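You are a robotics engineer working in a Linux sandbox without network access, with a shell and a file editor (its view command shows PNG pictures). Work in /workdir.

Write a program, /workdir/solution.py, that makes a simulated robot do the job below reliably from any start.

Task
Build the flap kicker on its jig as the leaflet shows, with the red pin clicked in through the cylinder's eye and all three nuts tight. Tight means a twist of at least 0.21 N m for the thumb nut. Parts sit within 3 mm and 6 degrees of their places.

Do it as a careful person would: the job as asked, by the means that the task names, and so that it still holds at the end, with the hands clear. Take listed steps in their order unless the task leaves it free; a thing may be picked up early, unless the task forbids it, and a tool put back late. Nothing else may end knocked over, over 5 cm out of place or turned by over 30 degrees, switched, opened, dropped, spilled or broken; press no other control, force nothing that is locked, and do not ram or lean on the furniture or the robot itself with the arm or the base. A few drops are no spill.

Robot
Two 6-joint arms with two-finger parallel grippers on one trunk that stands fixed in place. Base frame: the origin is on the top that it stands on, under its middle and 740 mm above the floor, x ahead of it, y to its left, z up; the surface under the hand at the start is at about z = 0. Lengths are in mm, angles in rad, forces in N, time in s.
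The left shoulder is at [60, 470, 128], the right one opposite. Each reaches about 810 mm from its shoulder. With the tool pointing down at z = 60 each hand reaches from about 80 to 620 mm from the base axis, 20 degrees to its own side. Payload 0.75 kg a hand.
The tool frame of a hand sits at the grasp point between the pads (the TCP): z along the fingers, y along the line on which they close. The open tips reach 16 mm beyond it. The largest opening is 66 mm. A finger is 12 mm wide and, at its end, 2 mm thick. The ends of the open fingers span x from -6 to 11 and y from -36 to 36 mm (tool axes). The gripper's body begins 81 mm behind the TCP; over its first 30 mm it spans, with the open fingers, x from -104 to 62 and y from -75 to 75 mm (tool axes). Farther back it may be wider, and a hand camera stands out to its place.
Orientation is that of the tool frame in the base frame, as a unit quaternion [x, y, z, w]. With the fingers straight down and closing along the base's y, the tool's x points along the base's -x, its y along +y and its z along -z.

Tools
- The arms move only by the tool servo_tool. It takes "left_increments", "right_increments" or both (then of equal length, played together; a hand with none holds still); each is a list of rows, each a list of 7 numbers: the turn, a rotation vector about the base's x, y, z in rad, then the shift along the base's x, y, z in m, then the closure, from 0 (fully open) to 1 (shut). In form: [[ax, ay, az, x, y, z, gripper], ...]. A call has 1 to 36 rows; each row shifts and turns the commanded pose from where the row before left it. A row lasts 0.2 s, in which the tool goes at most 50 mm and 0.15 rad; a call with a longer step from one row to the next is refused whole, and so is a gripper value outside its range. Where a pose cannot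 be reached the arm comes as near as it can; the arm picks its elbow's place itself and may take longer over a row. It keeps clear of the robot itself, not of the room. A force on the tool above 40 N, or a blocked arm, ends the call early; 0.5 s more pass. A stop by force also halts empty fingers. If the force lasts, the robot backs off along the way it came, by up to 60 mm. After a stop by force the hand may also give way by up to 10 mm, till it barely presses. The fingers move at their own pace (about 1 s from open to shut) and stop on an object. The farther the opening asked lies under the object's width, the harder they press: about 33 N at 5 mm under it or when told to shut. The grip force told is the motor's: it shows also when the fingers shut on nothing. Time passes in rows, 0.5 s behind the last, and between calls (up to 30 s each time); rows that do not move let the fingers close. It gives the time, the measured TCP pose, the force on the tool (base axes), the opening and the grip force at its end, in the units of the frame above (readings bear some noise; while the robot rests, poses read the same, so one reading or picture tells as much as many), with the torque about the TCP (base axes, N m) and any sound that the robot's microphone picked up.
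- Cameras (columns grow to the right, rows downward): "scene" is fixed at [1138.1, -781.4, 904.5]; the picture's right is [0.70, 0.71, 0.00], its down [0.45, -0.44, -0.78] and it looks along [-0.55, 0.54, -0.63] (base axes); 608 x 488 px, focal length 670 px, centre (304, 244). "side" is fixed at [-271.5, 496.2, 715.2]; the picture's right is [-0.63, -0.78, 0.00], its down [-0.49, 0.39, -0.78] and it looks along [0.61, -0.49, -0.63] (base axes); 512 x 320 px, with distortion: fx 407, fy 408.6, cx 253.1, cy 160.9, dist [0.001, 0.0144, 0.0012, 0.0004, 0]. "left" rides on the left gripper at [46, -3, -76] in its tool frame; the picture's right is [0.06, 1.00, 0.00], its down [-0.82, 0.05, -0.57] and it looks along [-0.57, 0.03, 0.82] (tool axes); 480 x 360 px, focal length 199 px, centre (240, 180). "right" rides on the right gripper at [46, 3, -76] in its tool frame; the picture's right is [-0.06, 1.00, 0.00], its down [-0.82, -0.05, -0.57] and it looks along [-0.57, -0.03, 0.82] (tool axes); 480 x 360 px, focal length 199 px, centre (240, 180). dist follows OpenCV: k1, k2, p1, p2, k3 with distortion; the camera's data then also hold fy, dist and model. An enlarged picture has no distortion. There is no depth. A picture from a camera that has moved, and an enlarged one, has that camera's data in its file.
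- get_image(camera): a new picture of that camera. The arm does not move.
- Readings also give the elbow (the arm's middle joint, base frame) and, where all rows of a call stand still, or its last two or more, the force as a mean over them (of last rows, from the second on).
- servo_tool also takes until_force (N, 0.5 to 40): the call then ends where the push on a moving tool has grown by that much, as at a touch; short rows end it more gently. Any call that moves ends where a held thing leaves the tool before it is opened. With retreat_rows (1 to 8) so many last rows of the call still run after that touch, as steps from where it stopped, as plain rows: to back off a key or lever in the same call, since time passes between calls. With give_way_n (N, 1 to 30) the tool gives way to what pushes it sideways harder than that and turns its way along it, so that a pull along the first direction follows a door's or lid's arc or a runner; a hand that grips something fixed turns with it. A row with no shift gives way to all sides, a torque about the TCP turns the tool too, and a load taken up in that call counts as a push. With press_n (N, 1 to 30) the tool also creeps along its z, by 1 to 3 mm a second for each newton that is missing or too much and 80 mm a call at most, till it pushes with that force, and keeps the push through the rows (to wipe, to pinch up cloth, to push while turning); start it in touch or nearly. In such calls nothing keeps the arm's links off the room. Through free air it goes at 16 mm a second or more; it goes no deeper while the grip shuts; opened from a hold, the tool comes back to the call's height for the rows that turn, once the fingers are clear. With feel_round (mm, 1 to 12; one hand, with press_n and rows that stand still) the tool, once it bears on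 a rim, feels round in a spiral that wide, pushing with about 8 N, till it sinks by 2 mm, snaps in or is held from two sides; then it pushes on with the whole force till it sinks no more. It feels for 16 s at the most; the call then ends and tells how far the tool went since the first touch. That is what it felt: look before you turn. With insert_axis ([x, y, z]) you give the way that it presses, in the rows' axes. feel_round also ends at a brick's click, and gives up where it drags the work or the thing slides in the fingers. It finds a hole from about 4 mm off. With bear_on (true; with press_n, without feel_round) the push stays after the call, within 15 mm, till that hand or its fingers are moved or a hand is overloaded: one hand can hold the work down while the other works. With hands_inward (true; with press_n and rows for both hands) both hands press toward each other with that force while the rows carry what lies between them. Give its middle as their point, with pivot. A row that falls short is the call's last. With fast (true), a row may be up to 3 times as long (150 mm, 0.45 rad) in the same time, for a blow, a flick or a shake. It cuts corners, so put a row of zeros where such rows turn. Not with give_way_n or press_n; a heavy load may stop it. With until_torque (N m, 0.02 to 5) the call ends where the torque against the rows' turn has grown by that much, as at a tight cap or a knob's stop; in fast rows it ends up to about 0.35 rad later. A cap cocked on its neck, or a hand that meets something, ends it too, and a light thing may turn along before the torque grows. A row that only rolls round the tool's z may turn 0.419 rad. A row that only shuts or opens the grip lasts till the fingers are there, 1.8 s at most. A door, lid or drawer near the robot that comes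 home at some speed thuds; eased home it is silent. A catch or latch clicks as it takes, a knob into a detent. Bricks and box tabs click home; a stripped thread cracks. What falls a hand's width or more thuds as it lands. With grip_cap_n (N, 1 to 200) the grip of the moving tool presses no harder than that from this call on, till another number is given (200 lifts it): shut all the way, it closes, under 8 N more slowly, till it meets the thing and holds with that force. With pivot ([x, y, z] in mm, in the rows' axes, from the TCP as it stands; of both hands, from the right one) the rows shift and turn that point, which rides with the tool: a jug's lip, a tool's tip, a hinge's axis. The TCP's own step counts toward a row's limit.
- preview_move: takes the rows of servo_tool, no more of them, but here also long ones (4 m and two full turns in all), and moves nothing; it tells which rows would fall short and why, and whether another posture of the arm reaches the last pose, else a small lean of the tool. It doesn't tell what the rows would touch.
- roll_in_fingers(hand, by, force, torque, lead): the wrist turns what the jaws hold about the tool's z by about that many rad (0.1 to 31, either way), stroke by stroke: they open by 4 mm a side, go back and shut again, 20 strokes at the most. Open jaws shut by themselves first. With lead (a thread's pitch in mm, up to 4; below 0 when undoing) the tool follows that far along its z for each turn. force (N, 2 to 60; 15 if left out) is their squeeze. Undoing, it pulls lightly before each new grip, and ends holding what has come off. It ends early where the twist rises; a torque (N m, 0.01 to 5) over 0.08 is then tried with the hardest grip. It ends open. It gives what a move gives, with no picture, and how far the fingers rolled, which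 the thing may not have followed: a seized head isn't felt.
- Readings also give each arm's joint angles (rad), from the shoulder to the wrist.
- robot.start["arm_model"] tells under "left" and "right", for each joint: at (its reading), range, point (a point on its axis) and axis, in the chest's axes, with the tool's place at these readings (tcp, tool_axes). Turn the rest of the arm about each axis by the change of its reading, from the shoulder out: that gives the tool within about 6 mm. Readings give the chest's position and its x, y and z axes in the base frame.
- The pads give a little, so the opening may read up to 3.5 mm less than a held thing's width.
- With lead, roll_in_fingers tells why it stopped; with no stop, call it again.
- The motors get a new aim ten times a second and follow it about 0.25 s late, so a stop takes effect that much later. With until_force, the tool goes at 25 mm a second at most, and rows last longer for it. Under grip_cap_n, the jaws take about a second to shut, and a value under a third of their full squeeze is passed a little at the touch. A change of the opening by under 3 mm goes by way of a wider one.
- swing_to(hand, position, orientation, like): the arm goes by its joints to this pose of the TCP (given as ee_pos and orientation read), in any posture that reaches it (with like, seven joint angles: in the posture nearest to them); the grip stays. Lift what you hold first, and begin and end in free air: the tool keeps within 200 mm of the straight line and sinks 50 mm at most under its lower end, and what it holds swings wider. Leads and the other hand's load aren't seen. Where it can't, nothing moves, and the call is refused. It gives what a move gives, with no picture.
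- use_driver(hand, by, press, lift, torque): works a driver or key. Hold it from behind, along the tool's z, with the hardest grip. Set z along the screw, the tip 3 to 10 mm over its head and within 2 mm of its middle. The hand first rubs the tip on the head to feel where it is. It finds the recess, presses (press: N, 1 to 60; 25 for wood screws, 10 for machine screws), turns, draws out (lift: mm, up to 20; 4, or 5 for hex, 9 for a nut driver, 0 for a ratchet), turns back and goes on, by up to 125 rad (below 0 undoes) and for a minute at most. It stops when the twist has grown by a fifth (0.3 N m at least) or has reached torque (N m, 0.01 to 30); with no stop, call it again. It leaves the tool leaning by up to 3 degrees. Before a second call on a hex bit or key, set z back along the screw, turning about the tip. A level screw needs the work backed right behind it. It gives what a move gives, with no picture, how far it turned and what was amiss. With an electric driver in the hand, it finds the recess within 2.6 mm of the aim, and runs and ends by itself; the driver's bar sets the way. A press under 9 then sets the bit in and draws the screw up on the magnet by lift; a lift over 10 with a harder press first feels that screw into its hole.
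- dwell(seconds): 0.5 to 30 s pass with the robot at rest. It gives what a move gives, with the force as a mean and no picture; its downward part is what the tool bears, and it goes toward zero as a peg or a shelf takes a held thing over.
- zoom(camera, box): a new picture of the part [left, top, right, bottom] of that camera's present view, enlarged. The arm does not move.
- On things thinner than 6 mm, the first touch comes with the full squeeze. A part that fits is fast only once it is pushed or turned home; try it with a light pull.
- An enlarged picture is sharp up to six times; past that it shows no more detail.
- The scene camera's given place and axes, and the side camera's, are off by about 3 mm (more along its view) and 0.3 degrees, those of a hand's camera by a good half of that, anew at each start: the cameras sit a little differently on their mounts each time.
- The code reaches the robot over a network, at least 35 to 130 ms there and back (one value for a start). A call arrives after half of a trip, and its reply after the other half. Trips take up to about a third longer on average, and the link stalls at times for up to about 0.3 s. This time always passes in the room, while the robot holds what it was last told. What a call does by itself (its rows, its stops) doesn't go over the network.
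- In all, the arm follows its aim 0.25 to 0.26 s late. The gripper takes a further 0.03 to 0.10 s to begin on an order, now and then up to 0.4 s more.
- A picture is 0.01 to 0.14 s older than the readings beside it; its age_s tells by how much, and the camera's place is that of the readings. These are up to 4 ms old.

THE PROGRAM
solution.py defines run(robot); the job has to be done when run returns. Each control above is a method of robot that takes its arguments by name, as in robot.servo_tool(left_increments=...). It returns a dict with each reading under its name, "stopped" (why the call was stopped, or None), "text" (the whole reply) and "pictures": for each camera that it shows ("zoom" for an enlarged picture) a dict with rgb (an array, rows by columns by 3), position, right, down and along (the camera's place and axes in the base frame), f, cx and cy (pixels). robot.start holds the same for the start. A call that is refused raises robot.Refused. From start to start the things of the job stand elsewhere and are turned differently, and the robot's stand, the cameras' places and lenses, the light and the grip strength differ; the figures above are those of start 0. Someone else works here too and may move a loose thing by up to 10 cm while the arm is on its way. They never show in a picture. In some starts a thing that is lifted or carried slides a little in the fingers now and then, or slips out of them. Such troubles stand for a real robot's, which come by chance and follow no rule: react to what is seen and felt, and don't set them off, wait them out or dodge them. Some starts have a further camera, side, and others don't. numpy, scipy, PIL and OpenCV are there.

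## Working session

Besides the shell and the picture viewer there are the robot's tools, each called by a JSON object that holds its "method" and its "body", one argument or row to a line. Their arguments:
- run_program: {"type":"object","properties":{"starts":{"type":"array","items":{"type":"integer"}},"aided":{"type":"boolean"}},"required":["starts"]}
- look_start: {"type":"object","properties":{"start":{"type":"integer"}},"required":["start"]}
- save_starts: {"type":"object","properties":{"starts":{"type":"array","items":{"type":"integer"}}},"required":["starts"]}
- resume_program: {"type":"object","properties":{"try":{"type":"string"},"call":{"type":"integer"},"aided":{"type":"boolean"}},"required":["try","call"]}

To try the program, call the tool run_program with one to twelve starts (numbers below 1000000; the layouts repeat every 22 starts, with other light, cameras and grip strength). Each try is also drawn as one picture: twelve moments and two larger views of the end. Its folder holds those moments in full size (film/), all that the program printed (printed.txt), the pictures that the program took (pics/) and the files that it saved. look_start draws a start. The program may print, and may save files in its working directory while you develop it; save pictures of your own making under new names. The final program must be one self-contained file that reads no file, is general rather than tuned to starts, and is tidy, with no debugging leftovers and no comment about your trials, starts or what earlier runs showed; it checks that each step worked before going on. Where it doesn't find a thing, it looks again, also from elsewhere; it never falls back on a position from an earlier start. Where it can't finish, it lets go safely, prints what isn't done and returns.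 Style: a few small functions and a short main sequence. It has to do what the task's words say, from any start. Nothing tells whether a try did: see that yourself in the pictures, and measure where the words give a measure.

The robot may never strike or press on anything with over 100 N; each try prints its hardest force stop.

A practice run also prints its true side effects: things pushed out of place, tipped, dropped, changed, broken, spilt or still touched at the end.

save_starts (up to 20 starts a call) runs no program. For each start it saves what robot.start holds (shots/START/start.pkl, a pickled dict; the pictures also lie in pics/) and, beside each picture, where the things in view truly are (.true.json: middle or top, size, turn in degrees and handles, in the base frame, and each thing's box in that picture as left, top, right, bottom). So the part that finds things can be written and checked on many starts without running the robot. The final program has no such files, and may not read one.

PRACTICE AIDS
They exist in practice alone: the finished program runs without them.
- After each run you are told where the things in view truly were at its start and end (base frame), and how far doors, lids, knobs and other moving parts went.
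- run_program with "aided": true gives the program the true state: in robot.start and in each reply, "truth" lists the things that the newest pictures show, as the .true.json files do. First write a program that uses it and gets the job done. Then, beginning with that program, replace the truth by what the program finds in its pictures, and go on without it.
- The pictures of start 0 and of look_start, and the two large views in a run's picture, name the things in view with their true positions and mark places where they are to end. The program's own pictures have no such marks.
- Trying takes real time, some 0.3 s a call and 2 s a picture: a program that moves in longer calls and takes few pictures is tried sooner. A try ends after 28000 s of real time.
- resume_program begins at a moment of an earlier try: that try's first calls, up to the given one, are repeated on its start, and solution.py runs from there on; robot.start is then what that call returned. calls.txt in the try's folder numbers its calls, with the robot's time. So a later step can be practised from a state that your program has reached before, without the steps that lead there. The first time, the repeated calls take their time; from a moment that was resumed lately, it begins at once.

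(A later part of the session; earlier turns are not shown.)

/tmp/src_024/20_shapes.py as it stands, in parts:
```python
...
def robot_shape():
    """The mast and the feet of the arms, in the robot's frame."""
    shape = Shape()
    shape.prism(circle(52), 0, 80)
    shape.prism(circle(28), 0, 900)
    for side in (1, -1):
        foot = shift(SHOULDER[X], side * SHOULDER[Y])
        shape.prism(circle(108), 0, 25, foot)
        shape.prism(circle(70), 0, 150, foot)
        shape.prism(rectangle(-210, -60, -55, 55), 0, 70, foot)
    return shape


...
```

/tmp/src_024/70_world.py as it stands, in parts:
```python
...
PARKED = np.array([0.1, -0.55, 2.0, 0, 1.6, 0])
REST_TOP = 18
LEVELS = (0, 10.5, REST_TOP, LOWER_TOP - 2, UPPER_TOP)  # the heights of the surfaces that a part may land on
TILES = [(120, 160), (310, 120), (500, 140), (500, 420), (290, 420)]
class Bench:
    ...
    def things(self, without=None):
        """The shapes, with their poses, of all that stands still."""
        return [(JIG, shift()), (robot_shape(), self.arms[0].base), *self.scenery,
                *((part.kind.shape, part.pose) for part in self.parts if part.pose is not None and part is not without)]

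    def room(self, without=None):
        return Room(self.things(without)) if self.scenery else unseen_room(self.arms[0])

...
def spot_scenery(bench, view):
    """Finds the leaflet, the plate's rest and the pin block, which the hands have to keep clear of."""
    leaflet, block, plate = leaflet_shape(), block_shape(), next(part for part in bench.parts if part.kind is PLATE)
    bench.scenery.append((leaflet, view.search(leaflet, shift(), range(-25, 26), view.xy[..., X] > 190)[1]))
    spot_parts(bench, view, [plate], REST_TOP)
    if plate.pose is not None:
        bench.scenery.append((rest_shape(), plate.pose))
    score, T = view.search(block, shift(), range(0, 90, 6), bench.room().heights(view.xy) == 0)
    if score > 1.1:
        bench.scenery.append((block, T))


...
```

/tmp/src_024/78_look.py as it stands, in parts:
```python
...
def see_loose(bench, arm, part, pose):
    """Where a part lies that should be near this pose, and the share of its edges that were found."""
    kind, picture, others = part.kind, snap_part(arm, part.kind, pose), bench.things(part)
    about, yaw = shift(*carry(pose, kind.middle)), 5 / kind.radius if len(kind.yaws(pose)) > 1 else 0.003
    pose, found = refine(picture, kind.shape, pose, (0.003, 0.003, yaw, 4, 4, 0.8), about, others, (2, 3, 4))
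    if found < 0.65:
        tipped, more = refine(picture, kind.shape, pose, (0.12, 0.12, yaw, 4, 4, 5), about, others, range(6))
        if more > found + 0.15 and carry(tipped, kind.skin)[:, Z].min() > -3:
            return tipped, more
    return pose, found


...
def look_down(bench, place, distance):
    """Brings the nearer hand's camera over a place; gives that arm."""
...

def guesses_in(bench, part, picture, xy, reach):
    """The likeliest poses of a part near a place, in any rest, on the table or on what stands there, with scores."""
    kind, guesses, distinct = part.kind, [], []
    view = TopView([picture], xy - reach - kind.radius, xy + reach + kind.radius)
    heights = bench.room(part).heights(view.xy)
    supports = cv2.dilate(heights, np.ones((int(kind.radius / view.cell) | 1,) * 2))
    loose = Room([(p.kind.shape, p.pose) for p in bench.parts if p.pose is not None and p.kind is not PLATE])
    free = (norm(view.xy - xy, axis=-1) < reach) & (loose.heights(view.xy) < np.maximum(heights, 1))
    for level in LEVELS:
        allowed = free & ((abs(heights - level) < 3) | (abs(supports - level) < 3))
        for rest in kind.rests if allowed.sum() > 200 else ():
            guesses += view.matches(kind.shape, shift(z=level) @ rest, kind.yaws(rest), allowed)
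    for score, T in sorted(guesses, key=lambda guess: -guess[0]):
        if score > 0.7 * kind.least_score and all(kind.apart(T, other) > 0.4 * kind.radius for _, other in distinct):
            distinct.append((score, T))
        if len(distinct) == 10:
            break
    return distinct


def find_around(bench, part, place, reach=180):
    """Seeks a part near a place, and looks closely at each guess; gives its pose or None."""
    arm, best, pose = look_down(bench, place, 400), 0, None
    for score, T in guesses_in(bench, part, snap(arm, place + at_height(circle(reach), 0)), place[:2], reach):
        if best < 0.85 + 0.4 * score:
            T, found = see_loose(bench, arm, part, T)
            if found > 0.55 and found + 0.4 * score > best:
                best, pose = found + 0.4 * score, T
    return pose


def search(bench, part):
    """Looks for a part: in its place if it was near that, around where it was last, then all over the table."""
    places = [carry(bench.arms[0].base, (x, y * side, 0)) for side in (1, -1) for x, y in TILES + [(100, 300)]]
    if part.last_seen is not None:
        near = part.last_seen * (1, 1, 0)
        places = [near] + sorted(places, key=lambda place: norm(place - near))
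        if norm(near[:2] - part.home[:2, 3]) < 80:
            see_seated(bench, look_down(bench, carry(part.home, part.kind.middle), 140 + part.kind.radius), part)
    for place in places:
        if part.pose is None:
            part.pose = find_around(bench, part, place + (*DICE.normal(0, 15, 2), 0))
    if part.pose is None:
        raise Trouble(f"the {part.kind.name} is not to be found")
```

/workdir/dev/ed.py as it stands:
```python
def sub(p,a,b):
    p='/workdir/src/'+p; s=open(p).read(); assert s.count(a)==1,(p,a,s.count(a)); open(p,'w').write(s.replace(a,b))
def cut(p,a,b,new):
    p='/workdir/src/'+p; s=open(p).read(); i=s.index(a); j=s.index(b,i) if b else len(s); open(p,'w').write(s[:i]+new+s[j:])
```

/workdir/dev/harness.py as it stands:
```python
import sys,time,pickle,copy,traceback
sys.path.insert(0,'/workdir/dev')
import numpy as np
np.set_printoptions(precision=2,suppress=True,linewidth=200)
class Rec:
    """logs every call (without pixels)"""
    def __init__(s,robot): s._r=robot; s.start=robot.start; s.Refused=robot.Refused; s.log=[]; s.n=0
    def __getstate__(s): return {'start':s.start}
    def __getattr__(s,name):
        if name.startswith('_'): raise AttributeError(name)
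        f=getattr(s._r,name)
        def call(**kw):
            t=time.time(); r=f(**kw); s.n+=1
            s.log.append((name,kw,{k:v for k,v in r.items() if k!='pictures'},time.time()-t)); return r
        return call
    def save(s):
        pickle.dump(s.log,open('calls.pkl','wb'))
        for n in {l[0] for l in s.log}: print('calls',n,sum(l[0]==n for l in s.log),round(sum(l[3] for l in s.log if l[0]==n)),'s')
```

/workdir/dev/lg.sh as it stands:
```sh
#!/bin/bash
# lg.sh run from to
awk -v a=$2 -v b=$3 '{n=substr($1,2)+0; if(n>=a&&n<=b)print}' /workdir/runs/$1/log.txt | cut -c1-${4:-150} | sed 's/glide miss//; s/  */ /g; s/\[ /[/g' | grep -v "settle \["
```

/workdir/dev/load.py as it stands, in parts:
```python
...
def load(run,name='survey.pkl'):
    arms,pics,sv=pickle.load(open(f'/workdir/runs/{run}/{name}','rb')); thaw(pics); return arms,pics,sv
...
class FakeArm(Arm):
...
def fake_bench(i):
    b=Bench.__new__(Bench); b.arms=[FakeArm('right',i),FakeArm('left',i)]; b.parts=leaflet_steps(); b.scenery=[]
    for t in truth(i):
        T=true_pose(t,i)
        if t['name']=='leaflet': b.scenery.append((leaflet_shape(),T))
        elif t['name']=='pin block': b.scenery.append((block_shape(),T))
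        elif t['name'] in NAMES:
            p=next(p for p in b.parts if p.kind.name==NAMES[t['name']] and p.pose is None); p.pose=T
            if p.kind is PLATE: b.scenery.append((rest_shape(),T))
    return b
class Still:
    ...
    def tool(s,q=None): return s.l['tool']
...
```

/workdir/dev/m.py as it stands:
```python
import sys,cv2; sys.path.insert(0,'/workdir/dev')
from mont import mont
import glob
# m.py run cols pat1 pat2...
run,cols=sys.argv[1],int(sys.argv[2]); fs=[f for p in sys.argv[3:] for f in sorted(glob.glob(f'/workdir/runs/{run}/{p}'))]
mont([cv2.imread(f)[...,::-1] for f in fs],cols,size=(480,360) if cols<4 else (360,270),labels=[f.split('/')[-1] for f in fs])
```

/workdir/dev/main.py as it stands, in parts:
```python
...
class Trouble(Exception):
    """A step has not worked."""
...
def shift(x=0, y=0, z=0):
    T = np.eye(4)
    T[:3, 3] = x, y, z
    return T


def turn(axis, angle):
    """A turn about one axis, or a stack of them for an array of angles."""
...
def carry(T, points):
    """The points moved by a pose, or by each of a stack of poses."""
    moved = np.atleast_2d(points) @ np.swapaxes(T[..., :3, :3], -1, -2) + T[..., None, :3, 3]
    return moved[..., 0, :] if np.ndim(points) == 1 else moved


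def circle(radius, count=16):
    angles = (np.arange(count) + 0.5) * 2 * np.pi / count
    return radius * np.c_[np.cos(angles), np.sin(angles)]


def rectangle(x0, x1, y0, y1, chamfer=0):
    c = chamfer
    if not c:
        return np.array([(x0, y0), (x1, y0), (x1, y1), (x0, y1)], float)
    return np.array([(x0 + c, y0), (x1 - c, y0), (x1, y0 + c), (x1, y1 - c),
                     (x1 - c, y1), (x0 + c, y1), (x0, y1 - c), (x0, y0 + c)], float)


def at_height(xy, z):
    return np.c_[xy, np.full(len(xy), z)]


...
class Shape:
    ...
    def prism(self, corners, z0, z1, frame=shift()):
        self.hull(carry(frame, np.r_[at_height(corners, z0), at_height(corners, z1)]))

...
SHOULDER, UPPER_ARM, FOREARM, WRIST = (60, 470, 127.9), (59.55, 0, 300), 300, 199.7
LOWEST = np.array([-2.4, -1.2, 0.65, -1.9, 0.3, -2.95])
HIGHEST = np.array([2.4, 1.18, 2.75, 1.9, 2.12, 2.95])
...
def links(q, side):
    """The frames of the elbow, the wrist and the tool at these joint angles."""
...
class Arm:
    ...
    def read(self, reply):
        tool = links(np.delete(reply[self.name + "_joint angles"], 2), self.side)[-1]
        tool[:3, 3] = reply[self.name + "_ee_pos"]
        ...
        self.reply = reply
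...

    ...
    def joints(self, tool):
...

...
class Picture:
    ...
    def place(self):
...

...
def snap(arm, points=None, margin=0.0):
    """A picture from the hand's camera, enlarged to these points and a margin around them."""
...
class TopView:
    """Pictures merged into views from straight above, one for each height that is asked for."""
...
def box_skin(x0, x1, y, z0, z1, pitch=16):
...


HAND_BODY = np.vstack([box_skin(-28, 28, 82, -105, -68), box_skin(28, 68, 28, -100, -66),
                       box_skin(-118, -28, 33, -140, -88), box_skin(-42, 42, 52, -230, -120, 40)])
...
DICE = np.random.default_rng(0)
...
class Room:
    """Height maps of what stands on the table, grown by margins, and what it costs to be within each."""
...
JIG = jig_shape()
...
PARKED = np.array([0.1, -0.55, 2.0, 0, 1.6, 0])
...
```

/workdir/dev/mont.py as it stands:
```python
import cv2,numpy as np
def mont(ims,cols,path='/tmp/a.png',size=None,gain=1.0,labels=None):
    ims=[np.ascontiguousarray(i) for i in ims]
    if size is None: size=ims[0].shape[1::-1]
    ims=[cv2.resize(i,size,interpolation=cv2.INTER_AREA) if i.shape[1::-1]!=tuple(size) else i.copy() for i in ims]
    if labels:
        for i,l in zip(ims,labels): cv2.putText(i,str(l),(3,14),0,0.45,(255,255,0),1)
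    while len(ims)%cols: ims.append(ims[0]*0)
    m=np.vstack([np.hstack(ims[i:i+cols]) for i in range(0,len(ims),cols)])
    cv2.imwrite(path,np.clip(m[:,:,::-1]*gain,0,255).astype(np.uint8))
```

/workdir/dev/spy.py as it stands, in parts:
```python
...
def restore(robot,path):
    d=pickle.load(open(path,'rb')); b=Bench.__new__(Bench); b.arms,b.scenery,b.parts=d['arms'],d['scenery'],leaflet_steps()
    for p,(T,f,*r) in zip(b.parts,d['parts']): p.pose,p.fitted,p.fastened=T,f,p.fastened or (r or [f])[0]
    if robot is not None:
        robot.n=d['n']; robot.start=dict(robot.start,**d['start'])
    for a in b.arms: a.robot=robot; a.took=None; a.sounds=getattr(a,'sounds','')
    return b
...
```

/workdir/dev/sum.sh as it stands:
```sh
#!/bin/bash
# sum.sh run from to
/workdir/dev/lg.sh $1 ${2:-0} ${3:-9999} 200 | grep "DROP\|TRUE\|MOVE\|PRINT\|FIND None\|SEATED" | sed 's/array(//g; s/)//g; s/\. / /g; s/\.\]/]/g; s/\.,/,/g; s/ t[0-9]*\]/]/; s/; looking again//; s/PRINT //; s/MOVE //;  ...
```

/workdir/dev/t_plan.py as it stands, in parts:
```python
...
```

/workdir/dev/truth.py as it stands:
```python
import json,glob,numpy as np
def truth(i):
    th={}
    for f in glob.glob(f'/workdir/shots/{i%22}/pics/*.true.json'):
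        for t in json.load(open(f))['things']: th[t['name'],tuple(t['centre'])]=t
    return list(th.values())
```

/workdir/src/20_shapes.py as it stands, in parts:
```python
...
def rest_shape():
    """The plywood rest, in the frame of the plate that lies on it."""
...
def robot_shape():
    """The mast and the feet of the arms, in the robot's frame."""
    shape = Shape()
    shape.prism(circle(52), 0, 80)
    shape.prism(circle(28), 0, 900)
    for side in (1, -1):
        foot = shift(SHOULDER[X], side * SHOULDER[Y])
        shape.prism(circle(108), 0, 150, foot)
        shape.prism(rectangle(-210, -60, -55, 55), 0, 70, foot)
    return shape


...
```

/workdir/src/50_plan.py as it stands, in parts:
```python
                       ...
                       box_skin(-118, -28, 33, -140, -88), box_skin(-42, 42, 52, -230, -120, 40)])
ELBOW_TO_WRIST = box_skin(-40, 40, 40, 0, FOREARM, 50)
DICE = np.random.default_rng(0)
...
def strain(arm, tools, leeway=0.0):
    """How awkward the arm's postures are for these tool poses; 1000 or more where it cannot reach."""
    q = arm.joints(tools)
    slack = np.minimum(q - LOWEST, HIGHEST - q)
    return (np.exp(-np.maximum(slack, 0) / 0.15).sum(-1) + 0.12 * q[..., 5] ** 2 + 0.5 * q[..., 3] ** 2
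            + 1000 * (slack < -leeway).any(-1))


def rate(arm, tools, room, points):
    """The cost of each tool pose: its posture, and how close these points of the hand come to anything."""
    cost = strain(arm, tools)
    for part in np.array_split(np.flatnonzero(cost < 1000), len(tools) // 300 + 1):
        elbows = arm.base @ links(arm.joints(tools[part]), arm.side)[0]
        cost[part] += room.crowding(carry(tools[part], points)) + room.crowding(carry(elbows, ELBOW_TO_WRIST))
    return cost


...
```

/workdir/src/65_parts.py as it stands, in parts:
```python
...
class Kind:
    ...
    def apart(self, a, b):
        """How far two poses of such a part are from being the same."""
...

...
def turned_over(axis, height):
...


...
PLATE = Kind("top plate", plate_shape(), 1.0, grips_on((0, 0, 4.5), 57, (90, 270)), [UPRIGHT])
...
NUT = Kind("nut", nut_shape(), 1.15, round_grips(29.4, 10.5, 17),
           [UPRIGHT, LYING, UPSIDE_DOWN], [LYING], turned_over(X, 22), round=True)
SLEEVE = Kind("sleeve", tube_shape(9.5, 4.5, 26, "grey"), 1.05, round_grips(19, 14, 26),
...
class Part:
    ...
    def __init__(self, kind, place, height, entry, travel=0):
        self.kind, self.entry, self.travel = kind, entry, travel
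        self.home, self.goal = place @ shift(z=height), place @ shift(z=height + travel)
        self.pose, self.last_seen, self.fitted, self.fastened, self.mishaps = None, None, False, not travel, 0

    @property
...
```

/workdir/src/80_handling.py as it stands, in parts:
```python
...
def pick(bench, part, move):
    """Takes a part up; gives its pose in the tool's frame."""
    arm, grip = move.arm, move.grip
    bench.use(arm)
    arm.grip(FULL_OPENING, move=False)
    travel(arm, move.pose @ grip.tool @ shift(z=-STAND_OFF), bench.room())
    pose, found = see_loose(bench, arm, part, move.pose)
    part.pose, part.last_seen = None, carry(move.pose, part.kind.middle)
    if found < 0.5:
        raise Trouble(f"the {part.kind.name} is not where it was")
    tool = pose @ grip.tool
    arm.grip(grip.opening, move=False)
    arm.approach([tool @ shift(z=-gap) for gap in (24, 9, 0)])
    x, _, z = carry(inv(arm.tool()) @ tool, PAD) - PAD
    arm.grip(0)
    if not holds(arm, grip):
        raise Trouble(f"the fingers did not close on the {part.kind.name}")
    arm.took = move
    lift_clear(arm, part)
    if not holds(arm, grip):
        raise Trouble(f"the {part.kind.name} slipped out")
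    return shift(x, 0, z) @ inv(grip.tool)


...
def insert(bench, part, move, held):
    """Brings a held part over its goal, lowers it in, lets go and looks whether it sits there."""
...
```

```bash
cd /workdir; cat > /tmp/t.py <<'EOF'
exec(open('/workdir/dev/load.py').read())
import glob
C=box_skin(-104,62,75,-111,-81,15)
A=[]
for f in sorted(glob.glob('/workdir/runs/02[0-4]_*/calls.pkl')):
    L=pickle.load(open(f,'rb'))
    for hand,side in(('left',1),('right',-1)):
        for k,(n,kw,r,t) in enumerate(L):
            if isinstance(r,dict) and hand+'_ee_pos' in r and n=='servo_tool' and hand+'_increments' in kw:
                q=np.delete(r[hand+'_joint angles'],2); e,w,T=links(q,side); up=e@turn(Y,-q[2])@shift(*-np.array(UPPER_ARM))
                def dist(P):
                    P=carry(inv(up)@T,P); a=np.array(UPPER_ARM); s=np.clip(P@a/(a@a),0,1); d=norm(P-s[:,None]*a,axis=1); j=d.argmin(); return round(d[j]),round(s[j],2)
                A.append((dist(C),dist(HAND_BODY),dist(np.array([[-104.,0,-96]])),dist(np.array([[-21.,0,-96]])),dist(np.array([[0,0,-199.]])),f.split('/')[-2],k,q.round(2).tolist(),any("robot's body" in str(v) for v in r.values())))
for key in range(4):
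    A.sort(key=lambda a:a[key]); print(key,[(a[key][0],a[-1]*1) for a in A[:16]])
A.sort()
for a in A[:12]: print(*a)
EOF
python3 /tmp/t.py | sed 's/np.float64//g'
```

```text
0 [(70, 1), (70, 0), (70, 0), (70, 1), (70, 0), (70, 1), (71, 1), (71, 1), (71, 0), (71, 0), (72, 0), (72, 0), (72, 0), (72, 0), (72, 0), (72, 0)]
1 [(86, 0), (91, 0), (91, 0), (91, 0), (92, 0), (92, 0), (92, 0), (95, 0), (96, 0), (97, 0), (97, 0), (97, 0), (97, 0), (97, 0), (98, 0), (98, 0)]
2 [(138, 1), (138, 0), (139, 0), (139, 1), (139, 0), (139, 1), (139, 0), (140, 1), (140, 0), (140, 0), (140, 0), (141, 0), (142, 0), (143, 1), (143, 0), (143, 0)]
3 [(176, 0), (177, 0), (177, 0), (178, 1), (178, 0), (178, 0), (178, 0), (179, 0), (179, 0), (180, 0), (180, 1), (180, 0), (180, 1), (180, 0), (180, 1), (180, 1)]
(70, (0.22)) (102, (0.3)) (138, (0.31)) (180, (0.15)) (229, (0.36)) 024_start15 276 [1.32, 0.08, 2.47, -0.52, 1.4, 2.87] False
(70, (0.22)) (102, (0.3)) (138, (0.31)) (180, (0.15)) (229, (0.37)) 024_start15 275 [1.32, 0.09, 2.47, -0.52, 1.4, 2.87] True
(70, (0.22)) (103, (0.3)) (139, (0.31)) (179, (0.15)) (229, (0.36)) 024_start15 328 [1.31, 0.06, 2.47, -0.52, 1.4, 2.86] False
(70, (0.22)) (103, (0.3)) (139, (0.31)) (180, (0.15)) (229, (0.37)) 024_start15 377 [1.31, 0.07, 2.47, -0.51, 1.4, 2.85] True
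(70, (0.22)) (103, (0.3)) (139, (0.31)) (180, (0.15)) (229, (0.37)) 024_start15 378 [1.31, 0.07, 2.47, -0.51, 1.4, 2.85] False
(70, (0.23)) (103, (0.3)) (139, (0.32)) (180, (0.15)) (229, (0.37)) 024_start15 327 [1.31, 0.06, 2.47, -0.52, 1.4, 2.86] True
(71, (0.22)) (103, (0.03)) (143, (0.3)) (178, (0.13)) (225, (0.35)) 024_start15 312 [1.27, -0.02, 2.49, -0.51, 1.37, 2.79] True
(71, (0.22)) (104, (0.3)) (140, (0.31)) (180, (0.15)) (229, (0.37)) 024_start15 358 [1.31, 0.06, 2.47, -0.52, 1.4, 2.85] True
(71, (0.22)) (104, (0.3)) (140, (0.31)) (180, (0.15)) (229, (0.37)) 024_start15 359 [1.31, 0.06, 2.47, -0.52, 1.4, 2.85] False
(71, (0.34)) (101, (0.13)) (142, (0.41)) (176, (0.21)) (235, (0.39)) 024_start15 277 [1.31, -0.1, 2.44, -0.52, 1.57, 2.78] False
(72, (0.22)) (104, (0.03)) (143, (0.3)) (178, (0.13)) (225, (0.35)) 024_start15 313 [1.26, -0.02, 2.49, -0.51, 1.36, 2.79] False
(72, (0.23)) (103, (0.31)) (139, (0.33)) (183, (0.16)) (232, (0.38)) 024_start15 273 [1.33, 0.09, 2.45, -0.52, 1.41, 2.87] False
```

```bash
cd /workdir; cat > /tmp/e3.py <<'EOF'
exec(open('/workdir/dev/ed.py').read())
sub('20_shapes.py','''        shape.prism(circle(108), 0, 150, foot)
''','''        shape.prism(circle(108), 0, 25, foot)
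        shape.prism(circle(70), 0, 150, foot)
''')
sub('50_plan.py','''ELBOW_TO_WRIST =''','''HAND_CORNERS = at_height(rectangle(-104, 62, -75, 75), -81)  # the robot keeps these off its upper arm
ELBOW_TO_WRIST =''')
cut('50_plan.py','    q = arm.joints(tools)\n    slack','\n\ndef rate','''    q = arm.joints(tools)
    slack, (elbows, _, hands) = np.minimum(q - LOWEST, HIGHEST - q), links(q, arm.side)
    corners = carry(turn(Y, q[..., 2]) @ inv(elbows) @ hands, HAND_CORNERS)
    cramped = norm(np.cross(corners, UPPER_ARM), axis=-1).min(-1) < 80 * norm(UPPER_ARM)
    return (np.exp(-np.maximum(slack, 0) / 0.15).sum(-1) + 0.12 * q[..., 5] ** 2 + 0.5 * q[..., 3] ** 2
            + 1000 * ((slack < -leeway).any(-1) | cramped))
''')
EOF
python3 /tmp/e3.py; dev/build.sh; export OMP_NUM_THREADS=1; python3 dev/t_plan.py 0 1 2 3 4 5 6 7 8 9 > /tmp/plan_b0.txt & python3 dev/t_plan.py 10 11 12 13 14 15 16 17 18 19 > /tmp/plan_b1.txt; wait; diff <(cat /tmp/plan_a0.txt /tmp/plan_a1.txt | sed 's/ [0-9]* s$//; s/([0-9,]*)//g') <(cat /tmp/plan_b0.txt /tmp/plan_b1.txt| sed 's/ [0-9]* s$//; s/([0-9,]*)//g'); tail -3 /tmp/plan_b1.txt; python3 - <<'EOF'
exec(open('/workdir/dev/load.py').read())
a=FakeArm('right',0); print(strain(a,a.tool(np.array([[1.32, 0.08, 2.47, -0.52, 1.4, 2.87],PARKED,[1.32, 0.08, 2.37, -0.52, 1.4, 2.87]]))))
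EOF
```

```text
7c7
< 6: bus L0 sle L0 sle R0 rol R5 fin w8R0 cyl R13 pla L0 pin L43>40 nut L0 nut L10 nut L15 
---
> 6: bus L0 sle L0 sle R0 rol R5 fin w8R0 cyl R13 pla L5 pin L43>40 nut L0 nut L10 nut L15 
11c11
< 10: bus R35 sle L5 sle R0 rol R10 fin w8R0 cyl R8 pla L0 pin L43>40 nut L5 nut L25 nut L15 
---
> 10: bus R35 sle L5 sle R0 rol R10 fin w8R0 cyl R8 pla L20 pin L43>40 nut L5 nut L25 nut L15 
14c14
< 13: bus R10 sle R5 sle R0 rol R5 fin w18R10 cyl R8 pla L5 pin R23>60 nut L20 nut L10 nut R30 
---
> 13: bus R10 sle R5 sle R0 rol R5 fin w43L20w8R0 cyl R8 pla L5 pin R23>60 nut L20 nut L10 nut R30 
17: bus R10(0,1) sle R5(1,1) sle R5(0,1) rol R0(0,2) fin w8R5(0,2) cyl R0(0,1) pla L5(2,1) pin L43>40(1,1) nut L20(1,1) nut R0(0,1) nut L35(0,3)  7 s
18: bus R0(0,1) sle R0(0,1) sle R0(0,1) rol R0(0,2) fin w8R5(0,2) cyl R5(0,0) pla R20(3,2) pin L43>40(2,0) nut L10(0,1) nut L35(0,2) nut L0(0,0)R0(0,1)  10 s
19: bus R35(0,4) sle R25(0,3) sle R0(0,1) rol R0(0,2) fin w8R0(1,2) cyl R8(0,1) pla L0(1,1) pin L23>60(1,1) nut L0(0,1) nut L10(0,1) nut L15(1,1)  7 s
[1001.87    0.05    1.8 ]
```

```bash
cd /workdir; cat > /tmp/e4.py <<'EOF'
exec(open('/workdir/dev/ed.py').read())
sub('65_parts.py','turned_over(X, 22)','turned_over(X, 17)')
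sub('65_parts.py','''        self.pose, self.last_seen, self.fitted, self.fastened, self.mishaps = None, None, False, not travel, 0
''','''        self.pose, self.fitted, self.fastened = None, False, not travel
        self.last_seen, self.false_leads, self.mishaps = None, [], 0
''')
sub('70_world.py','REST_TOP = 18\n','REST, REST_TOP = rest_shape(), 18\n')
sub('70_world.py','(rest_shape(), plate.pose)','(REST, plate.pose)')
sub('78_look.py','''        if more > found + 0.15 and carry(tipped, kind.skin)[:, Z].min() > -3:
            return tipped, more
''','''        sunk = max(0, -carry(tipped, kind.skin)[:, Z].min())
        if more > found + 0.15 and sunk < 3:
            return shift(z=sunk) @ tipped, more
''')
cut('78_look.py','def guesses_in','    for level in LEVELS','''def guesses_in(bench, part, picture, xy, reach):
    """The likeliest poses of a part near a place, in any rest and on any flat surface there, with their scores."""
    kind, guesses, distinct = part.kind, [], []
    view = TopView([picture], xy - reach - kind.radius, xy + reach + kind.radius)
    heights = Room([thing for thing in bench.things(part) if thing[0] in (JIG, REST, PLATE.shape)]).heights(view.xy)
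    supports = cv2.dilate(heights, np.ones((int(kind.radius / view.cell) | 1,) * 2))
    free = (norm(view.xy - xy, axis=-1) < reach) & (bench.room(part).heights(view.xy) <= heights)
''')
cut('78_look.py','def find_around','def search','''def find_around(bench, part, place, reach):
    """Seeks a part near a place, and looks closely at each guess and its twin; gives its pose or None."""
    kind, best, pose = part.kind, 0, None
    arm = look_down(bench, place, 150 + 1.3 * reach + kind.radius / 2)
    picture = snap(arm, place + at_height(circle(reach + kind.radius), 0))
    for score, T in guesses_in(bench, part, picture, place[:2], reach):
        if best < 0.85 + 0.4 * score:
            T, found = see_loose(bench, arm, part, T)
            if found > 0.5 and kind.apart(T, T @ kind.twin) > 1:
                T, found = max((T, found), see_loose(bench, arm, part, T @ kind.twin), key=lambda pair: pair[1])
            found -= 0.15 * sum(kind.apart(T, lead) < 10 for lead in part.false_leads)
            if found > 0.55 and found + 0.4 * score > best:
                best, pose = found + 0.4 * score, T
    return pose


''')
cut('78_look.py','    for place in places:\n        if part.pose is None','\n\n\x00','') if 0 else None
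sub('78_look.py','''        if part.pose is None:
            part.pose = find_around(bench, part, place + (*DICE.normal(0, 15, 2), 0))
    if part.pose is None:
        raise''','''        if part.pose is None:
            lead = find_around(bench, part, place + (*DICE.normal(0, 15, 2), 0), 180)
            if lead is not None:
                part.pose = find_around(bench, part, carry(lead, part.kind.middle) * (1, 1, 0), 40)
    if part.pose is None:
        part.false_leads = []
        raise''')
sub('80_handling.py','''    if found < 0.5:
        raise Trouble(f"the {part.kind.name} is not where''','''    if found < 0.5:
        part.false_leads.append(move.pose)
        raise Trouble(f"the {part.kind.name} is not where''')
EOF
python3 /tmp/e4.py; dev/build.sh; sed -i 's/b.scenery.append((rest_shape(),T))/b.scenery.append((REST,T))/' dev/load.py; python3 -c "
import sys; sys.path.insert(0,'dev'); import main"; cp dev/lab.py solution.py
```

```text
(no output)
```

```bash
cd /workdir; python3 - <<'EOF'
p='dev/spy.py'; s=open(p).read()
s=s.replace("    if robot is not None:\n","    b.scenery=[(REST if len(sh.solids)==3 and not len(sh.edges) else sh,T) for sh,T in b.scenery]\n    if robot is not None:\n"); open(p,'w').write(s)
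EOF
```

```text
(no output)
```

{"method": "run_program", "body": {
  "starts": [12,13,14,15,16,18],
  "aided": true
}}

```text
start 12: the program ran to its end; ended at 1114 s after 616 calls; force stops 0; side effects: none; picture: runs/025_start12/film.png
truly, at the start (base frame, mm): spacer sleeve middle [458.0, -175.0, 13.0], turned -137.0 degrees; spacer sleeve middle [153.0, -80.0, 13.0], turned 159.0 degrees; pivot bush middle [392.0, -171.0, 20.0], turned -69.0 degrees; flap finger middle [474.0, 118.0, 13.0], turned -171.0 degrees; nose roller middle [344.0, -400.0, 12.0], turned 15.0 degrees; air cylinder middle [402.0, -329.0, 18.0], turned 4.0 degrees; cheek plate middle [272.0, 305.0, 22.0], turned 13.0 degrees; lock pin middle [150.0, 151.0, 7.0], turned -18.0 degrees; thumb nut middle [271.0, 507.0, 9.0], turned -12.0 degrees; thumb nut middle [410.0, 538.0, 9.0], turned 40.0 degrees; thumb nut middle [485.0, 403.0, 9.0], turned 105.0 degrees; plywood rest middle [271.0, 308.0, 9.0], turned -77.0 degrees; pin block middle [250.0, 435.0, 17.0], turned -90.0 degrees; leaflet middle [662.0, 161.0, 133.0], turned -96.0 degrees
truly, at the end (base frame, mm): spacer sleeve middle [287.0, 126.0, 43.0], turned -104.0 degrees; spacer sleeve middle [266.0, 22.0, 43.0], turned -147.0 degrees; pivot bush middle [307.0, 171.0, 43.0], turned 9.0 degrees; flap finger middle [256.0, -36.0, 43.0], turned -71.0 degrees; nose roller middle [300.0, -77.0, 42.0], turned -120.0 degrees; air cylinder middle [336.0, 44.0, 47.0], turned -28.0 degrees; cheek plate middle [282.0, 50.0, 60.0], turned -90.0 degrees; lock pin middle [268.0, 80.0, 49.0], turned 78.0 degrees; thumb nut middle [287.0, 126.0, 80.0], turned -155.0 degrees; thumb nut middle [300.0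, -76.0, 80.0], turned -54.0 degrees; thumb nut middle [265.0, 22.0, 80.0], turned 88.0 degrees; pin block middle [250.0, 435.0, 17.0], turned -90.0 degrees; plywood rest middle [271.0, 308.0, 9.0], turned -77.0 degrees
The flap kicker is built.
calls 616 t 1113.8

start 13: the program ran to its end; ended at 1067 s after 640 calls; force stops 0; side effects: none; picture: runs/025_start13/film.png
truly, at the start (base frame, mm): spacer sleeve middle [304.0, -267.0, 13.0], turned -173.0 degrees; spacer sleeve middle [355.0, -234.0, 13.0], turned -3.0 degrees; pivot bush middle [165.0, -274.0, 20.0], turned 88.0 degrees; flap finger middle [480.0, -30.0, 13.0], turned 61.0 degrees; nose roller middle [92.0, -84.0, 12.0], turned -130.0 degrees; air cylinder middle [468.0, -194.0, 18.0], turned 106.0 degrees; cheek plate middle [283.0, 206.0, 22.0], turned -5.0 degrees; lock pin middle [197.0, 83.0, 7.0], turned -17.0 degrees; thumb nut middle [621.0, 219.0, 9.0], turned 10.0 degrees; thumb nut middle [457.0, 329.0, 9.0], turned -152.0 degrees; thumb nut middle [463.0, 55.0, 9.0], turned 81.0 degrees; plywood rest middle [283.0, 209.0, 9.0], turned -95.0 degrees; pin block middle [250.0, 335.0, 17.0], turned -90.0 degrees; leaflet middle [649.0, -81.0, 133.0], turned -93.0 degrees
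truly, at the end (base frame, mm): 
Giving up: the flap finger could not be fitted
Not done: flap finger, cylinder, top plate, pin, nut, nut, nut
calls 640 t 1067.5

start 14: the program ran to its end; ended at 1049 s after 595 calls; force stops 0; side effects: none; picture: runs/025_start14/film.png
truly, at the start (base frame, mm): spacer sleeve middle [115.0, -248.0, 13.0], turned 157.0 degrees; spacer sleeve middle [416.0, -367.0, 13.0], turned -174.0 degrees; pivot bush middle [490.0, -356.0, 20.0], turned 87.0 degrees; flap finger middle [473.0, -15.0, 13.0], turned 6.0 degrees; nose roller middle [50.0, -119.0, 12.0], turned -133.0 degrees; air cylinder middle [247.0, -467.0, 18.0], turned -107.0 degrees; cheek plate middle [352.0, 189.0, 22.0], turned 1.0 degrees; lock pin middle [159.0, 314.0, 7.0], turned -79.0 degrees; thumb nut middle [383.0, 315.0, 9.0], turned -30.0 degrees; thumb nut middle [104.0, 213.0, 9.0], turned 13.0 degrees; thumb nut middle [368.0, 366.0, 9.0], turned -87.0 degrees; plywood rest middle [352.0, 192.0, 9.0], turned -89.0 degrees; pin block middle [250.0, 335.0, 17.0], turned -90.0 degrees; leaflet middle [637.0, 65.0, 133.0], turned -88.0 degrees
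truly, at the end (base frame, mm): spacer sleeve middle [287.0, 26.0, 43.0], turned 130.0 degrees; spacer sleeve middle [265.0, -78.0, 43.0], turned 60.0 degrees; pivot bush middle [307.0, 71.0, 43.0], turned -45.0 degrees; flap finger middle [255.0, -135.0, 43.0], turned -71.0 degrees; nose roller middle [301.0, -176.0, 42.0], turned 60.0 degrees; air cylinder middle [337.0, -57.0, 47.0], turned -28.0 degrees; cheek plate middle [282.0, -50.0, 60.0], turned -90.0 degrees; lock pin middle [159.0, 314.0, 7.0], turned -79.0 degrees; thumb nut middle [383.0, 315.0, 9.0], turned -30.0 degrees; thumb nut middle [104.0, 213.0, 9.0], turned 13.0 degrees; thumb nut middle [368.0, 366.0, 9.0], turned -87.0 degrees; pin block middle [250.0, 335.0, 17.0], turned -90.0 degrees; plywood rest middle [352.0, 192.0, 9.0], turned -89.0 degrees
Giving up: the pin could not be fitted
Not done: pin, nut, nut, nut
calls 595 t 1049.0

start 15: the program ran to its end; ended at 1283 s after 710 calls; force stops 0; side effects: none; picture: runs/025_start15/film.png
truly, at the start (base frame, mm): spacer sleeve middle [207.0, -160.0, 13.0], turned -170.0 degrees; spacer sleeve middle [190.0, -394.0, 13.0], turned 78.0 degrees; pivot bush middle [260.0, -335.0, 20.0], turned -110.0 degrees; flap finger middle [470.0, -346.0, 13.0], turned 64.0 degrees; nose roller middle [75.0, -212.0, 12.0], turned -101.0 degrees; air cylinder middle [385.0, -397.0, 18.0], turned -97.0 degrees; cheek plate middle [395.0, 191.0, 22.0], turned 2.0 degrees; lock pin middle [80.0, 142.0, 7.0], turned -101.0 degrees; thumb nut middle [351.0, 328.0, 9.0], turned 34.0 degrees; thumb nut middle [479.0, 72.0, 9.0], turned -163.0 degrees; thumb nut middle [121.0, 32.0, 9.0], turned -79.0 degrees; plywood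 rest middle [395.0, 194.0, 9.0], turned -88.0 degrees; pin block middle [250.0, 335.0, 17.0], turned -90.0 degrees; leaflet middle [671.0, -38.0, 133.0], turned -88.0 degrees
truly, at the end (base frame, mm): spacer sleeve middle [265.0, -78.0, 43.0], turned -30.0 degrees; spacer sleeve middle [288.0, 26.0, 43.0], turned -135.0 degrees; pivot bush middle [308.0, 71.0, 43.0], turned -91.0 degrees; flap finger middle [256.0, -135.0, 43.0], turned -70.0 degrees; nose roller middle [301.0, -176.0, 42.0], turned -141.0 degrees; air cylinder middle [336.0, -56.0, 47.0], turned -28.0 degrees; cheek plate middle [282.0, -50.0, 60.0], turned -90.0 degrees; lock pin middle [268.0, -20.0, 49.0], turned -90.0 degrees; thumb nut middle [287.0, 26.0, 80.0], turned 101.0 degrees; thumb nut middle [265.0, -78.0, 80.0], turned 178.0 degrees; thumb nut middle [300.0, -176.0, 80.0], turned -57.0 degrees; pin block middle [250.0, 335.0, 17.0], turned -90.0 degrees; plywood rest middle [395.0, 194.0, 9.0], turned -89.0 degrees
The flap kicker is built.
calls 710 t 1282.6

start 16: the program ran to its end; ended at 1265 s after 691 calls; force stops 0; side effects: none; picture: runs/025_start16/film.png
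truly, at the start (base frame, mm): spacer sleeve middle [302.0, -287.0, 13.0], turned 12.0 degrees; spacer sleeve middle [141.0, -116.0, 13.0], turned 109.0 degrees; pivot bush middle [314.0, -402.0, 20.0], turned -72.0 degrees; flap finger middle [429.0, -157.0, 13.0], turned -123.0 degrees; nose roller middle [251.0, -438.0, 12.0], turned -4.0 degrees; air cylinder middle [434.0, -304.0, 18.0], turned -121.0 degrees; cheek plate middle [298.0, 130.0, 22.0], turned -10.0 degrees; lock pin middle [364.0, 260.0, 7.0], turned -162.0 degrees; thumb nut middle [194.0, 359.0, 9.0], turned 43.0 degrees; thumb nut middle [469.0, 297.0, 9.0], turned 142.0 degrees; thumb nut middle [128.0, 251.0, 9.0], turned 142.0 degrees; plywood rest middle [299.0, 133.0, 9.0], turned -100.0 degrees; leaflet middle [623.0, -46.0, 133.0], turned -87.0 degrees; pin block middle [200.0, 285.0, 17.0], turned -90.0 degrees
truly, at the end (base frame, mm): spacer sleeve middle [215.0, -129.0, 43.0], turned 81.0 degrees; spacer sleeve middle [237.0, -24.0, 43.0], turned 169.0 degrees; pivot bush middle [257.0, 22.0, 43.0], turned 115.0 degrees; flap finger middle [205.0, -185.0, 43.0], turned -71.0 degrees; nose roller middle [250.0, -226.0, 42.0], turned 41.0 degrees; air cylinder middle [287.0, -106.0, 47.0], turned -28.0 degrees; cheek plate middle [232.0, -100.0, 60.0], turned -90.0 degrees; lock pin middle [218.0, -70.0, 49.0], turned 9.0 degrees; thumb nut middle [215.0, -128.0, 80.0], turned 152.0 degrees; thumb nut middle [250.0, -226.0, 80.0], turned 170.0 degrees; thumb nut middle [237.0, -24.0, 80.0], turned 178.0 degrees; pin block middle [200.0, 285.0, 17.0], turned -90.0 degrees; plywood rest middle [299.0, 133.0, 9.0], turned -100.0 degrees
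The flap kicker is built.
calls 691 t 1264.9

start 18: the program ran to its end; ended at 1896 s after 1342 calls; force stops 0; side effects: none; picture: runs/025_start18/film.png
truly, at the start (base frame, mm): spacer sleeve middle [127.0, -133.0, 13.0], turned -154.0 degrees; spacer sleeve middle [481.0, -482.0, 13.0], turned 9.0 degrees; pivot bush middle [193.0, -304.0, 20.0], turned -26.0 degrees; flap finger middle [259.0, -491.0, 13.0], turned -37.0 degrees; nose roller middle [455.0, -391.0, 12.0], turned -36.0 degrees; air cylinder middle [361.0, -422.0, 18.0], turned -80.0 degrees; cheek plate middle [302.0, 106.0, 22.0], turned 2.0 degrees; lock pin middle [429.0, 310.0, 7.0], turned -160.0 degrees; thumb nut middle [366.0, 323.0, 9.0], turned -2.0 degrees; thumb nut middle [545.0, 268.0, 9.0], turned 176.0 degrees; thumb nut middle [364.0, 202.0, 9.0], turned -95.0 degrees; plywood rest middle [302.0, 109.0, 9.0], turned -88.0 degrees; pin block middle [250.0, 235.0, 17.0], turned -90.0 degrees; leaflet middle [629.0, -202.0, 133.0], turned -88.0 degrees
truly, at the end (base frame, mm): spacer sleeve middle [127.0, -133.0, 13.0], turned -154.0 degrees; spacer sleeve middle [481.0, -482.0, 13.0], turned 9.0 degrees; pivot bush middle [185.0, -324.0, 21.0], turned -9.0 degrees; flap finger middle [259.0, -491.0, 13.0], turned -37.0 degrees; nose roller middle [455.0, -391.0, 12.0], turned -36.0 degrees; air cylinder middle [361.0, -422.0, 18.0], turned -80.0 degrees; cheek plate middle [302.0, 106.0, 22.0], turned 2.0 degrees; lock pin middle [429.0, 310.0, 7.0], turned -160.0 degrees; thumb nut middle [366.0, 323.0, 9.0], turned -2.0 degrees; thumb nut middle [545.0, 268.0, 9.0], turned 176.0 degrees; thumb nut middle [364.0, 202.0, 9.0], turned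 -95.0 degrees; pin block middle [250.0, 235.0, 17.0], turned -90.0 degrees; plywood rest middle [302.0, 109.0, 9.0], turned -88.0 degrees
Giving up: the bush could not be fitted
Not done: bush, sleeve, sleeve, roller, flap finger, cylinder, top plate, pin, nut, nut, nut
calls 1342 t 1896.2
```

```bash
cd /workdir; echo 18; dev/sum.sh 025_start18 | head -12; grep -n "see_loose\|guesses\|FIND" runs/025_start18/log.txt | head -40 | cut -c1-130; echo 13; dev/sum.sh 025_start13 | tail -32 | head -22; echo 14; dev/sum.sh 025_start14 | grep -A12 " pin" | head -16
```

```text
18
[46] bush right tilt 0 0 [-62 -154 0] [52 122 23] True
[56] DROP bush 31
[70] FIND None
[80] FIND None
[87] FIND None
[98] FIND None
[100] FIND None
[102] FIND None
[104] FIND None
[117] FIND None
[122] FIND None
[127] FIND None
3:[50 t131] see_loose found 0.95 rot [ 0.01 -0.07 -0.  ] xyz [ 0.36  0.17 -0.28]
16:[64 t154]   guesses [0.9, 0.79, 0.77, 0.75, 0.74, 0.72]
17:[65 t154] see_loose found 0.37 rot [ 0.   -0.01  4.96] xyz [ 4.03 -0.61  0.  ]
18:[65 t154] see_loose found 0.38 rot [-0.01 -0.42 -0.27] xyz [ 0.09 -1.04  1.07]
19:[66 t154] see_loose found 0.27 rot [ 0.   -0.   -5.62] xyz [ 0.08 -0.41 -0.06]
20:[66 t154] see_loose found 0.34 rot [-0.47 -6.11 -1.53] xyz [-0.67  0.65 -0.34]
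21:[67 t154] see_loose found 0.32 rot [ 0.   -0.03  0.  ] xyz [-1.4  -5.4  -0.08]
22:[67 t154] see_loose found 0.40 rot [-3.1  -1.16  0.  ] xyz [ 0.19 -1.97 -1.1 ]
23:[68 t154] see_loose found 0.26 rot [ 0.    0.   -1.35] xyz [-2.43 -5.09  0.  ]
24:[68 t154] see_loose found 0.43 rot [-0.56  0.02  0.58] xyz [ 0.33 -4.04  0.65]
25:[69 t154] see_loose found 0.34 rot [  0.     0.   -11.86] xyz [-1.13  2.3   0.06]
26:[69 t154] see_loose found 0.32 rot [-0.07 -0.12  1.42] xyz [-0.43 -0.13  0.86]
27:[70 t154] see_loose found 0.38 rot [  0.     0.   -13.61] xyz [-0.82 -2.02  0.12]
28:[70 t154] see_loose found 0.39 rot [-0.65 -0.01 -0.17] xyz [-0.03  0.2   1.21]
29:[70 t154] FIND None
30:[72 t164]   guesses [0.9, 0.81, 0.8, 0.8, 0.78, 0.76, 0.74, 0.68]
31:[73 t164] see_loose found 0.28 rot [ 0.   -0.   -0.45] xyz [1.24 0.08 0.02]
32:[73 t164] see_loose found 0.41 rot [ 3.3  -9.36 -5.21] xyz [0.38 0.99 3.01]
33:[74 t164] see_loose found 0.33 rot [ 0.   -0.   -0.82] xyz [ 0.86  0.91 -0.03]
34:[74 t164] see_loose found 0.33 rot [-0.11  0.09 -0.41] xyz [ 0.33 -0.55  1.09]
35:[75 t164] see_loose found 0.36 rot [ 0. -0. -0.] xyz [1.07 1.   0.02]
36:[75 t164] see_loose found 0.38 rot [-1.05 -3.   -0.  ] xyz [ 0.31 -0.15  0.4 ]
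37:[76 t164] see_loose found 0.29 rot [ 0.    0.   -2.54] xyz [-2.36  0.96  0.02]
38:[76 t164] see_loose found 0.34 rot [ 0.42 11.19 -2.41] xyz [ 0.36 -0.18 -1.09]
39:[77 t164] see_loose found 0.33 rot [-0.   -0.    3.54] xyz [ 2.44 -4.87  0.02]
40:[77 t164] see_loose found 0.45 rot [-3.88 -1.49 -2.29] xyz [ 0.62 -2.85  2.08]
41:[78 t164] see_loose found 0.29 rot [0.   0.   8.33] xyz [-0.33  0.29 -0.01]
42:[78 t164] see_loose found 0.30 rot [0.38 1.65 1.68] xyz [ 0.28 -0.21 -0.4 ]
43:[79 t164] see_loose found 0.35 rot [0.   0.   1.32] xyz [ 4.2   2.58 -0.02]
44:[79 t164] see_loose found 0.35 rot [3.   2.62 1.24] xyz [ 0.05 -0.51  1.29]
45:[80 t164] see_loose found 0.40 rot [ 0.01  0.   16.31] xyz [ 2.4  -0.34  0.23]
46:[80 t164] see_loose found 0.45 rot [-6.09 -2.69 -0.28] xyz [-0.12  0.13 -0.9 ]
47:[80 t164] FIND None
48:[82 t178]   guesses [0.96, 0.88, 0.72, 0.72, 0.69]
49:[83 t178] see_loose found 0.28 rot [ 0.   -0.   -2.65] xyz [ 0.75 -1.79 -0.02]
50:[83 t178] see_loose found 0.39 rot [ 1.32 -5.25  2.34] xyz [ 0.86 -2.2  -1.22]
51:[84 t178] see_loose found 0.26 rot [-0.    0.01  1.6 ] xyz [-0.58 -0.49  0.01]
52:[84 t178] see_loose found 0.29 rot [-7.78  1.2  -0.47] xyz [-0.49 -0.02  0.9 ]
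53:[85 t178] see_loose found 0.32 rot [-0.   -0.   -7.51] xyz [ 0.77 -1.13  0.05]
54:[85 t178] see_loose found 0.37 rot [-5.24 -1.    0.37] xyz [ 0.83 -5.04  2.3 ]
13
[392] sleeve right tilt 0 0 [100 -184 0] [10 -28 30] True
[400] DROP sleeve 34
[422] TRUE [([39, 75, 43], 35.0, 180, ([72, -207, 9], -44.0, 90] seen [67 -206 9] 90
[422] sleeve right tilt 30 60 [76 -196 9] [10 -28 56] True
[448] SEATED True 0.0
[448] roller right tilt 5 5 [-163 -34 0] [45 -126 30] True
[454] the fingers did not close on the roller
[464] TRUE [] seen [-110 22 13] 0
[464] roller right tilt 0 0 [-110 22 1] [45 -126 30] True
[472] DROP roller 39
[474] the right arm was stopped: out of reach
[496] TRUE [] seen [-137 -8 18] 90
[496] roller right tilt 40 50 [-146 -16 18] [45 -126 30] True
[523] SEATED True 0.0
[523] flap finger right tilt 10 10 [200 35 0] [27 -76 30] True
[531] DROP flap finger 33
[546] TRUE [] seen [221 15 13] 0
[546] flap finger right tilt 20 20 [206 25 1] [27 -76 30] True
[554] the right arm was stopped: stopped in row 8 (right hand: the held thing left the tool; the commanded pos
[566] TRUE [] seen [251 19 14] 180
[566] no hand can bring the flap finger to its place
[578] TRUE [] seen [251 19 14] 180
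14
[478] pin left tilt 43 40 [-110 360 9] [13 30 84] True
[481] the left arm was stopped: out of reach
[491] TRUE [([-94, 362, 7], -79.0, 83] seen [-121 360 10] 83
[491] pin left tilt 43 40 [-112 361 9] [13 30 84] True
[494] the left arm was stopped: out of reach
[504] TRUE [([-94, 362, 7], -79.0, 83] seen [-122 360 10] 83
[504] pin left tilt 33 50 [-112 361 9] [13 30 84] True
[507] the left arm was stopped: out of reach
[517] TRUE [([-94, 362, 7], -79.0, 83] seen [-121 360 10] 83
[517] pin left tilt 33 50 [-111 361 9] [13 30 84] True
[521] the left arm was stopped: out of reach
[531] TRUE [([-94, 362, 7], -79.0, 83] seen [-121 360 10] 83
[531] pin left tilt 33 50 [-111 361 9] [13 30 84] True
[535] the left arm was stopped: out of reach
[551] TRUE [([-94, 362, 7], -79.0, 83] seen [-121 360 10] 83
[551] pin left tilt 38 45 [-111 361 9] [13 30 84] True
```

```bash
cd /workdir; grep -n "reply" runs/025_start14/log.txt | cut -c1-220 | head -5; grep -n "reply" runs/025_start13/log.txt | cut -c1-260 | head; sed -n '/^\[546/,/^\[566/p' runs/025_start13/log.txt | cut -c1-130; python3 dev/m.py 025_start18 3 'v0064_find*' 'v0072_find*'; cp /tmp/a.png /tmp/b.png;  python3 dev/m.py 025_start13 3 'v0548*' 'v055*find*' 'v056[0-6]*find*'
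```

```text
443:[481 t850] reply {'left hand out of reach, approached as far as the arm can': "row 2 (row 2: the arm would meet the robot's body; short by 5.0 mm and 0.0 rad)"}
456:[494 t868] reply {'left hand out of reach, approached as far as the arm can': "row 2 (row 2: the arm would meet the robot's body; short by 8.0 mm and 0.0 rad)"}
469:[507 t892] reply {'left hand out of reach, approached as far as the arm can': "row 4 (row 4: the arm would meet the robot's body; short by 5.0 mm and 0.0 rad)"}
483:[521 t916] reply {'left hand out of reach, approached as far as the arm can': "row 3 (row 3: the arm would meet the robot's body; short by 3.0 mm and 0.0 rad)"}
497:[535 t945] reply {'left hand out of reach, approached as far as the arm can': "row 1 (row 1: the arm would meet the robot's body; short by 5.0 mm and 0.0 rad)"}
254:[296 t490] reply {'heard': 'thud'}
255:[297 t491] reply {'stopped': 'stopped in row 1 (right hand): the held thing left the tool; the commanded pose is now the measured one', 'stopped in row 1 (right hand)': 'the held thing left the tool; the commanded pose is now the measured one'}
451:[474 t748] reply {'right hand out of reach, approached as far as the arm can': 'row 2 (row 2: joint 5 at its end (1 is at the shoulder); short by 8.0 mm and 0.0 rad)'}
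528:[554 t882] reply {'stopped': 'stopped in row 8 (right hand): the held thing left the tool; the commanded pose is now the measured one', 'stopped in row 8 (right hand)': 'the held thing left the tool; the commanded pose is now the measured one'}
[546 t864] TRUE [] seen [221.  15.  13.] 0
[546 t864] MOVE flap finger right w 17.5 tilt 20 20 [206.  25.   1.] [ 27. -76.  30.] True
[548 t872] see_loose found 0.82 rot [0.02 0.01 0.11] xyz [-0.09  0.24  0.4 ]
[549 t873]   approach glide miss [ 0.  -2.   0.2] z 50.5 F [-6. -6.  0.]
[550 t875]   approach glide miss [ 0.6 -1.3  0.1] z 36.2 F [-6. -8.  2.]
[551 t876]   approach glide miss [ 1.3 -0.7 -0.5] z 27.2 F [-6. -7.  1.]
[552 t878]   grip 0 -> 17.7 24.5
[554 t882] reply {'stopped': 'stopped in row 8 (right hand): the held thing left the tool; the commanded pose is now the measured 
[554 t882] TROUBLE the right arm was stopped: stopped in row 8 (right hand): the held thing left the tool; the commanded pose is n
[554 t882] PRINT the right arm was stopped: stopped in row 8 (right hand): the held thing left the tool; the commanded pose is now
[555 t883]   grip 30.5 -> 30.0 0.0
[559 t888]   guesses [1.38, 1.17, 0.99, 0.97, 0.94, 0.93, 0.93, 0.92, 0.92, 0.9]
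[560 t888] see_loose found 0.88 rot [-0.03 -0.02  1.77] xyz [0.35 0.58 0.82]
[561 t888] see_loose found 0.66 rot [-0.   -0.01  0.04] xyz [-0.16 -0.08  0.3 ]
[561 t888] FIND (array([245.,  37.,  26.]), array([-0., -0., -1.]))
[563 t904]   guesses [1.38, 1.14, 1.02, 0.95, 0.92, 0.9, 0.89, 0.88, 0.88, 0.85]
[564 t904] see_loose found 0.89 rot [-0.07  0.03  1.83] xyz [-1.2  -1.64  1.1 ]
[565 t904] see_loose found 0.64 rot [-0.04  0.02  0.  ] xyz [-0.08 -0.08  0.43]
[565 t904] see_loose found 0.65 rot [-0.34  0.06  0.02] xyz [-0.06 -0.16  0.38]
[565 t904] FIND (array([243.,  35.,  26.]), array([ 0., -0., -1.]))
[566 t904] TRUE [] seen [251.  19.  14.] 180
```

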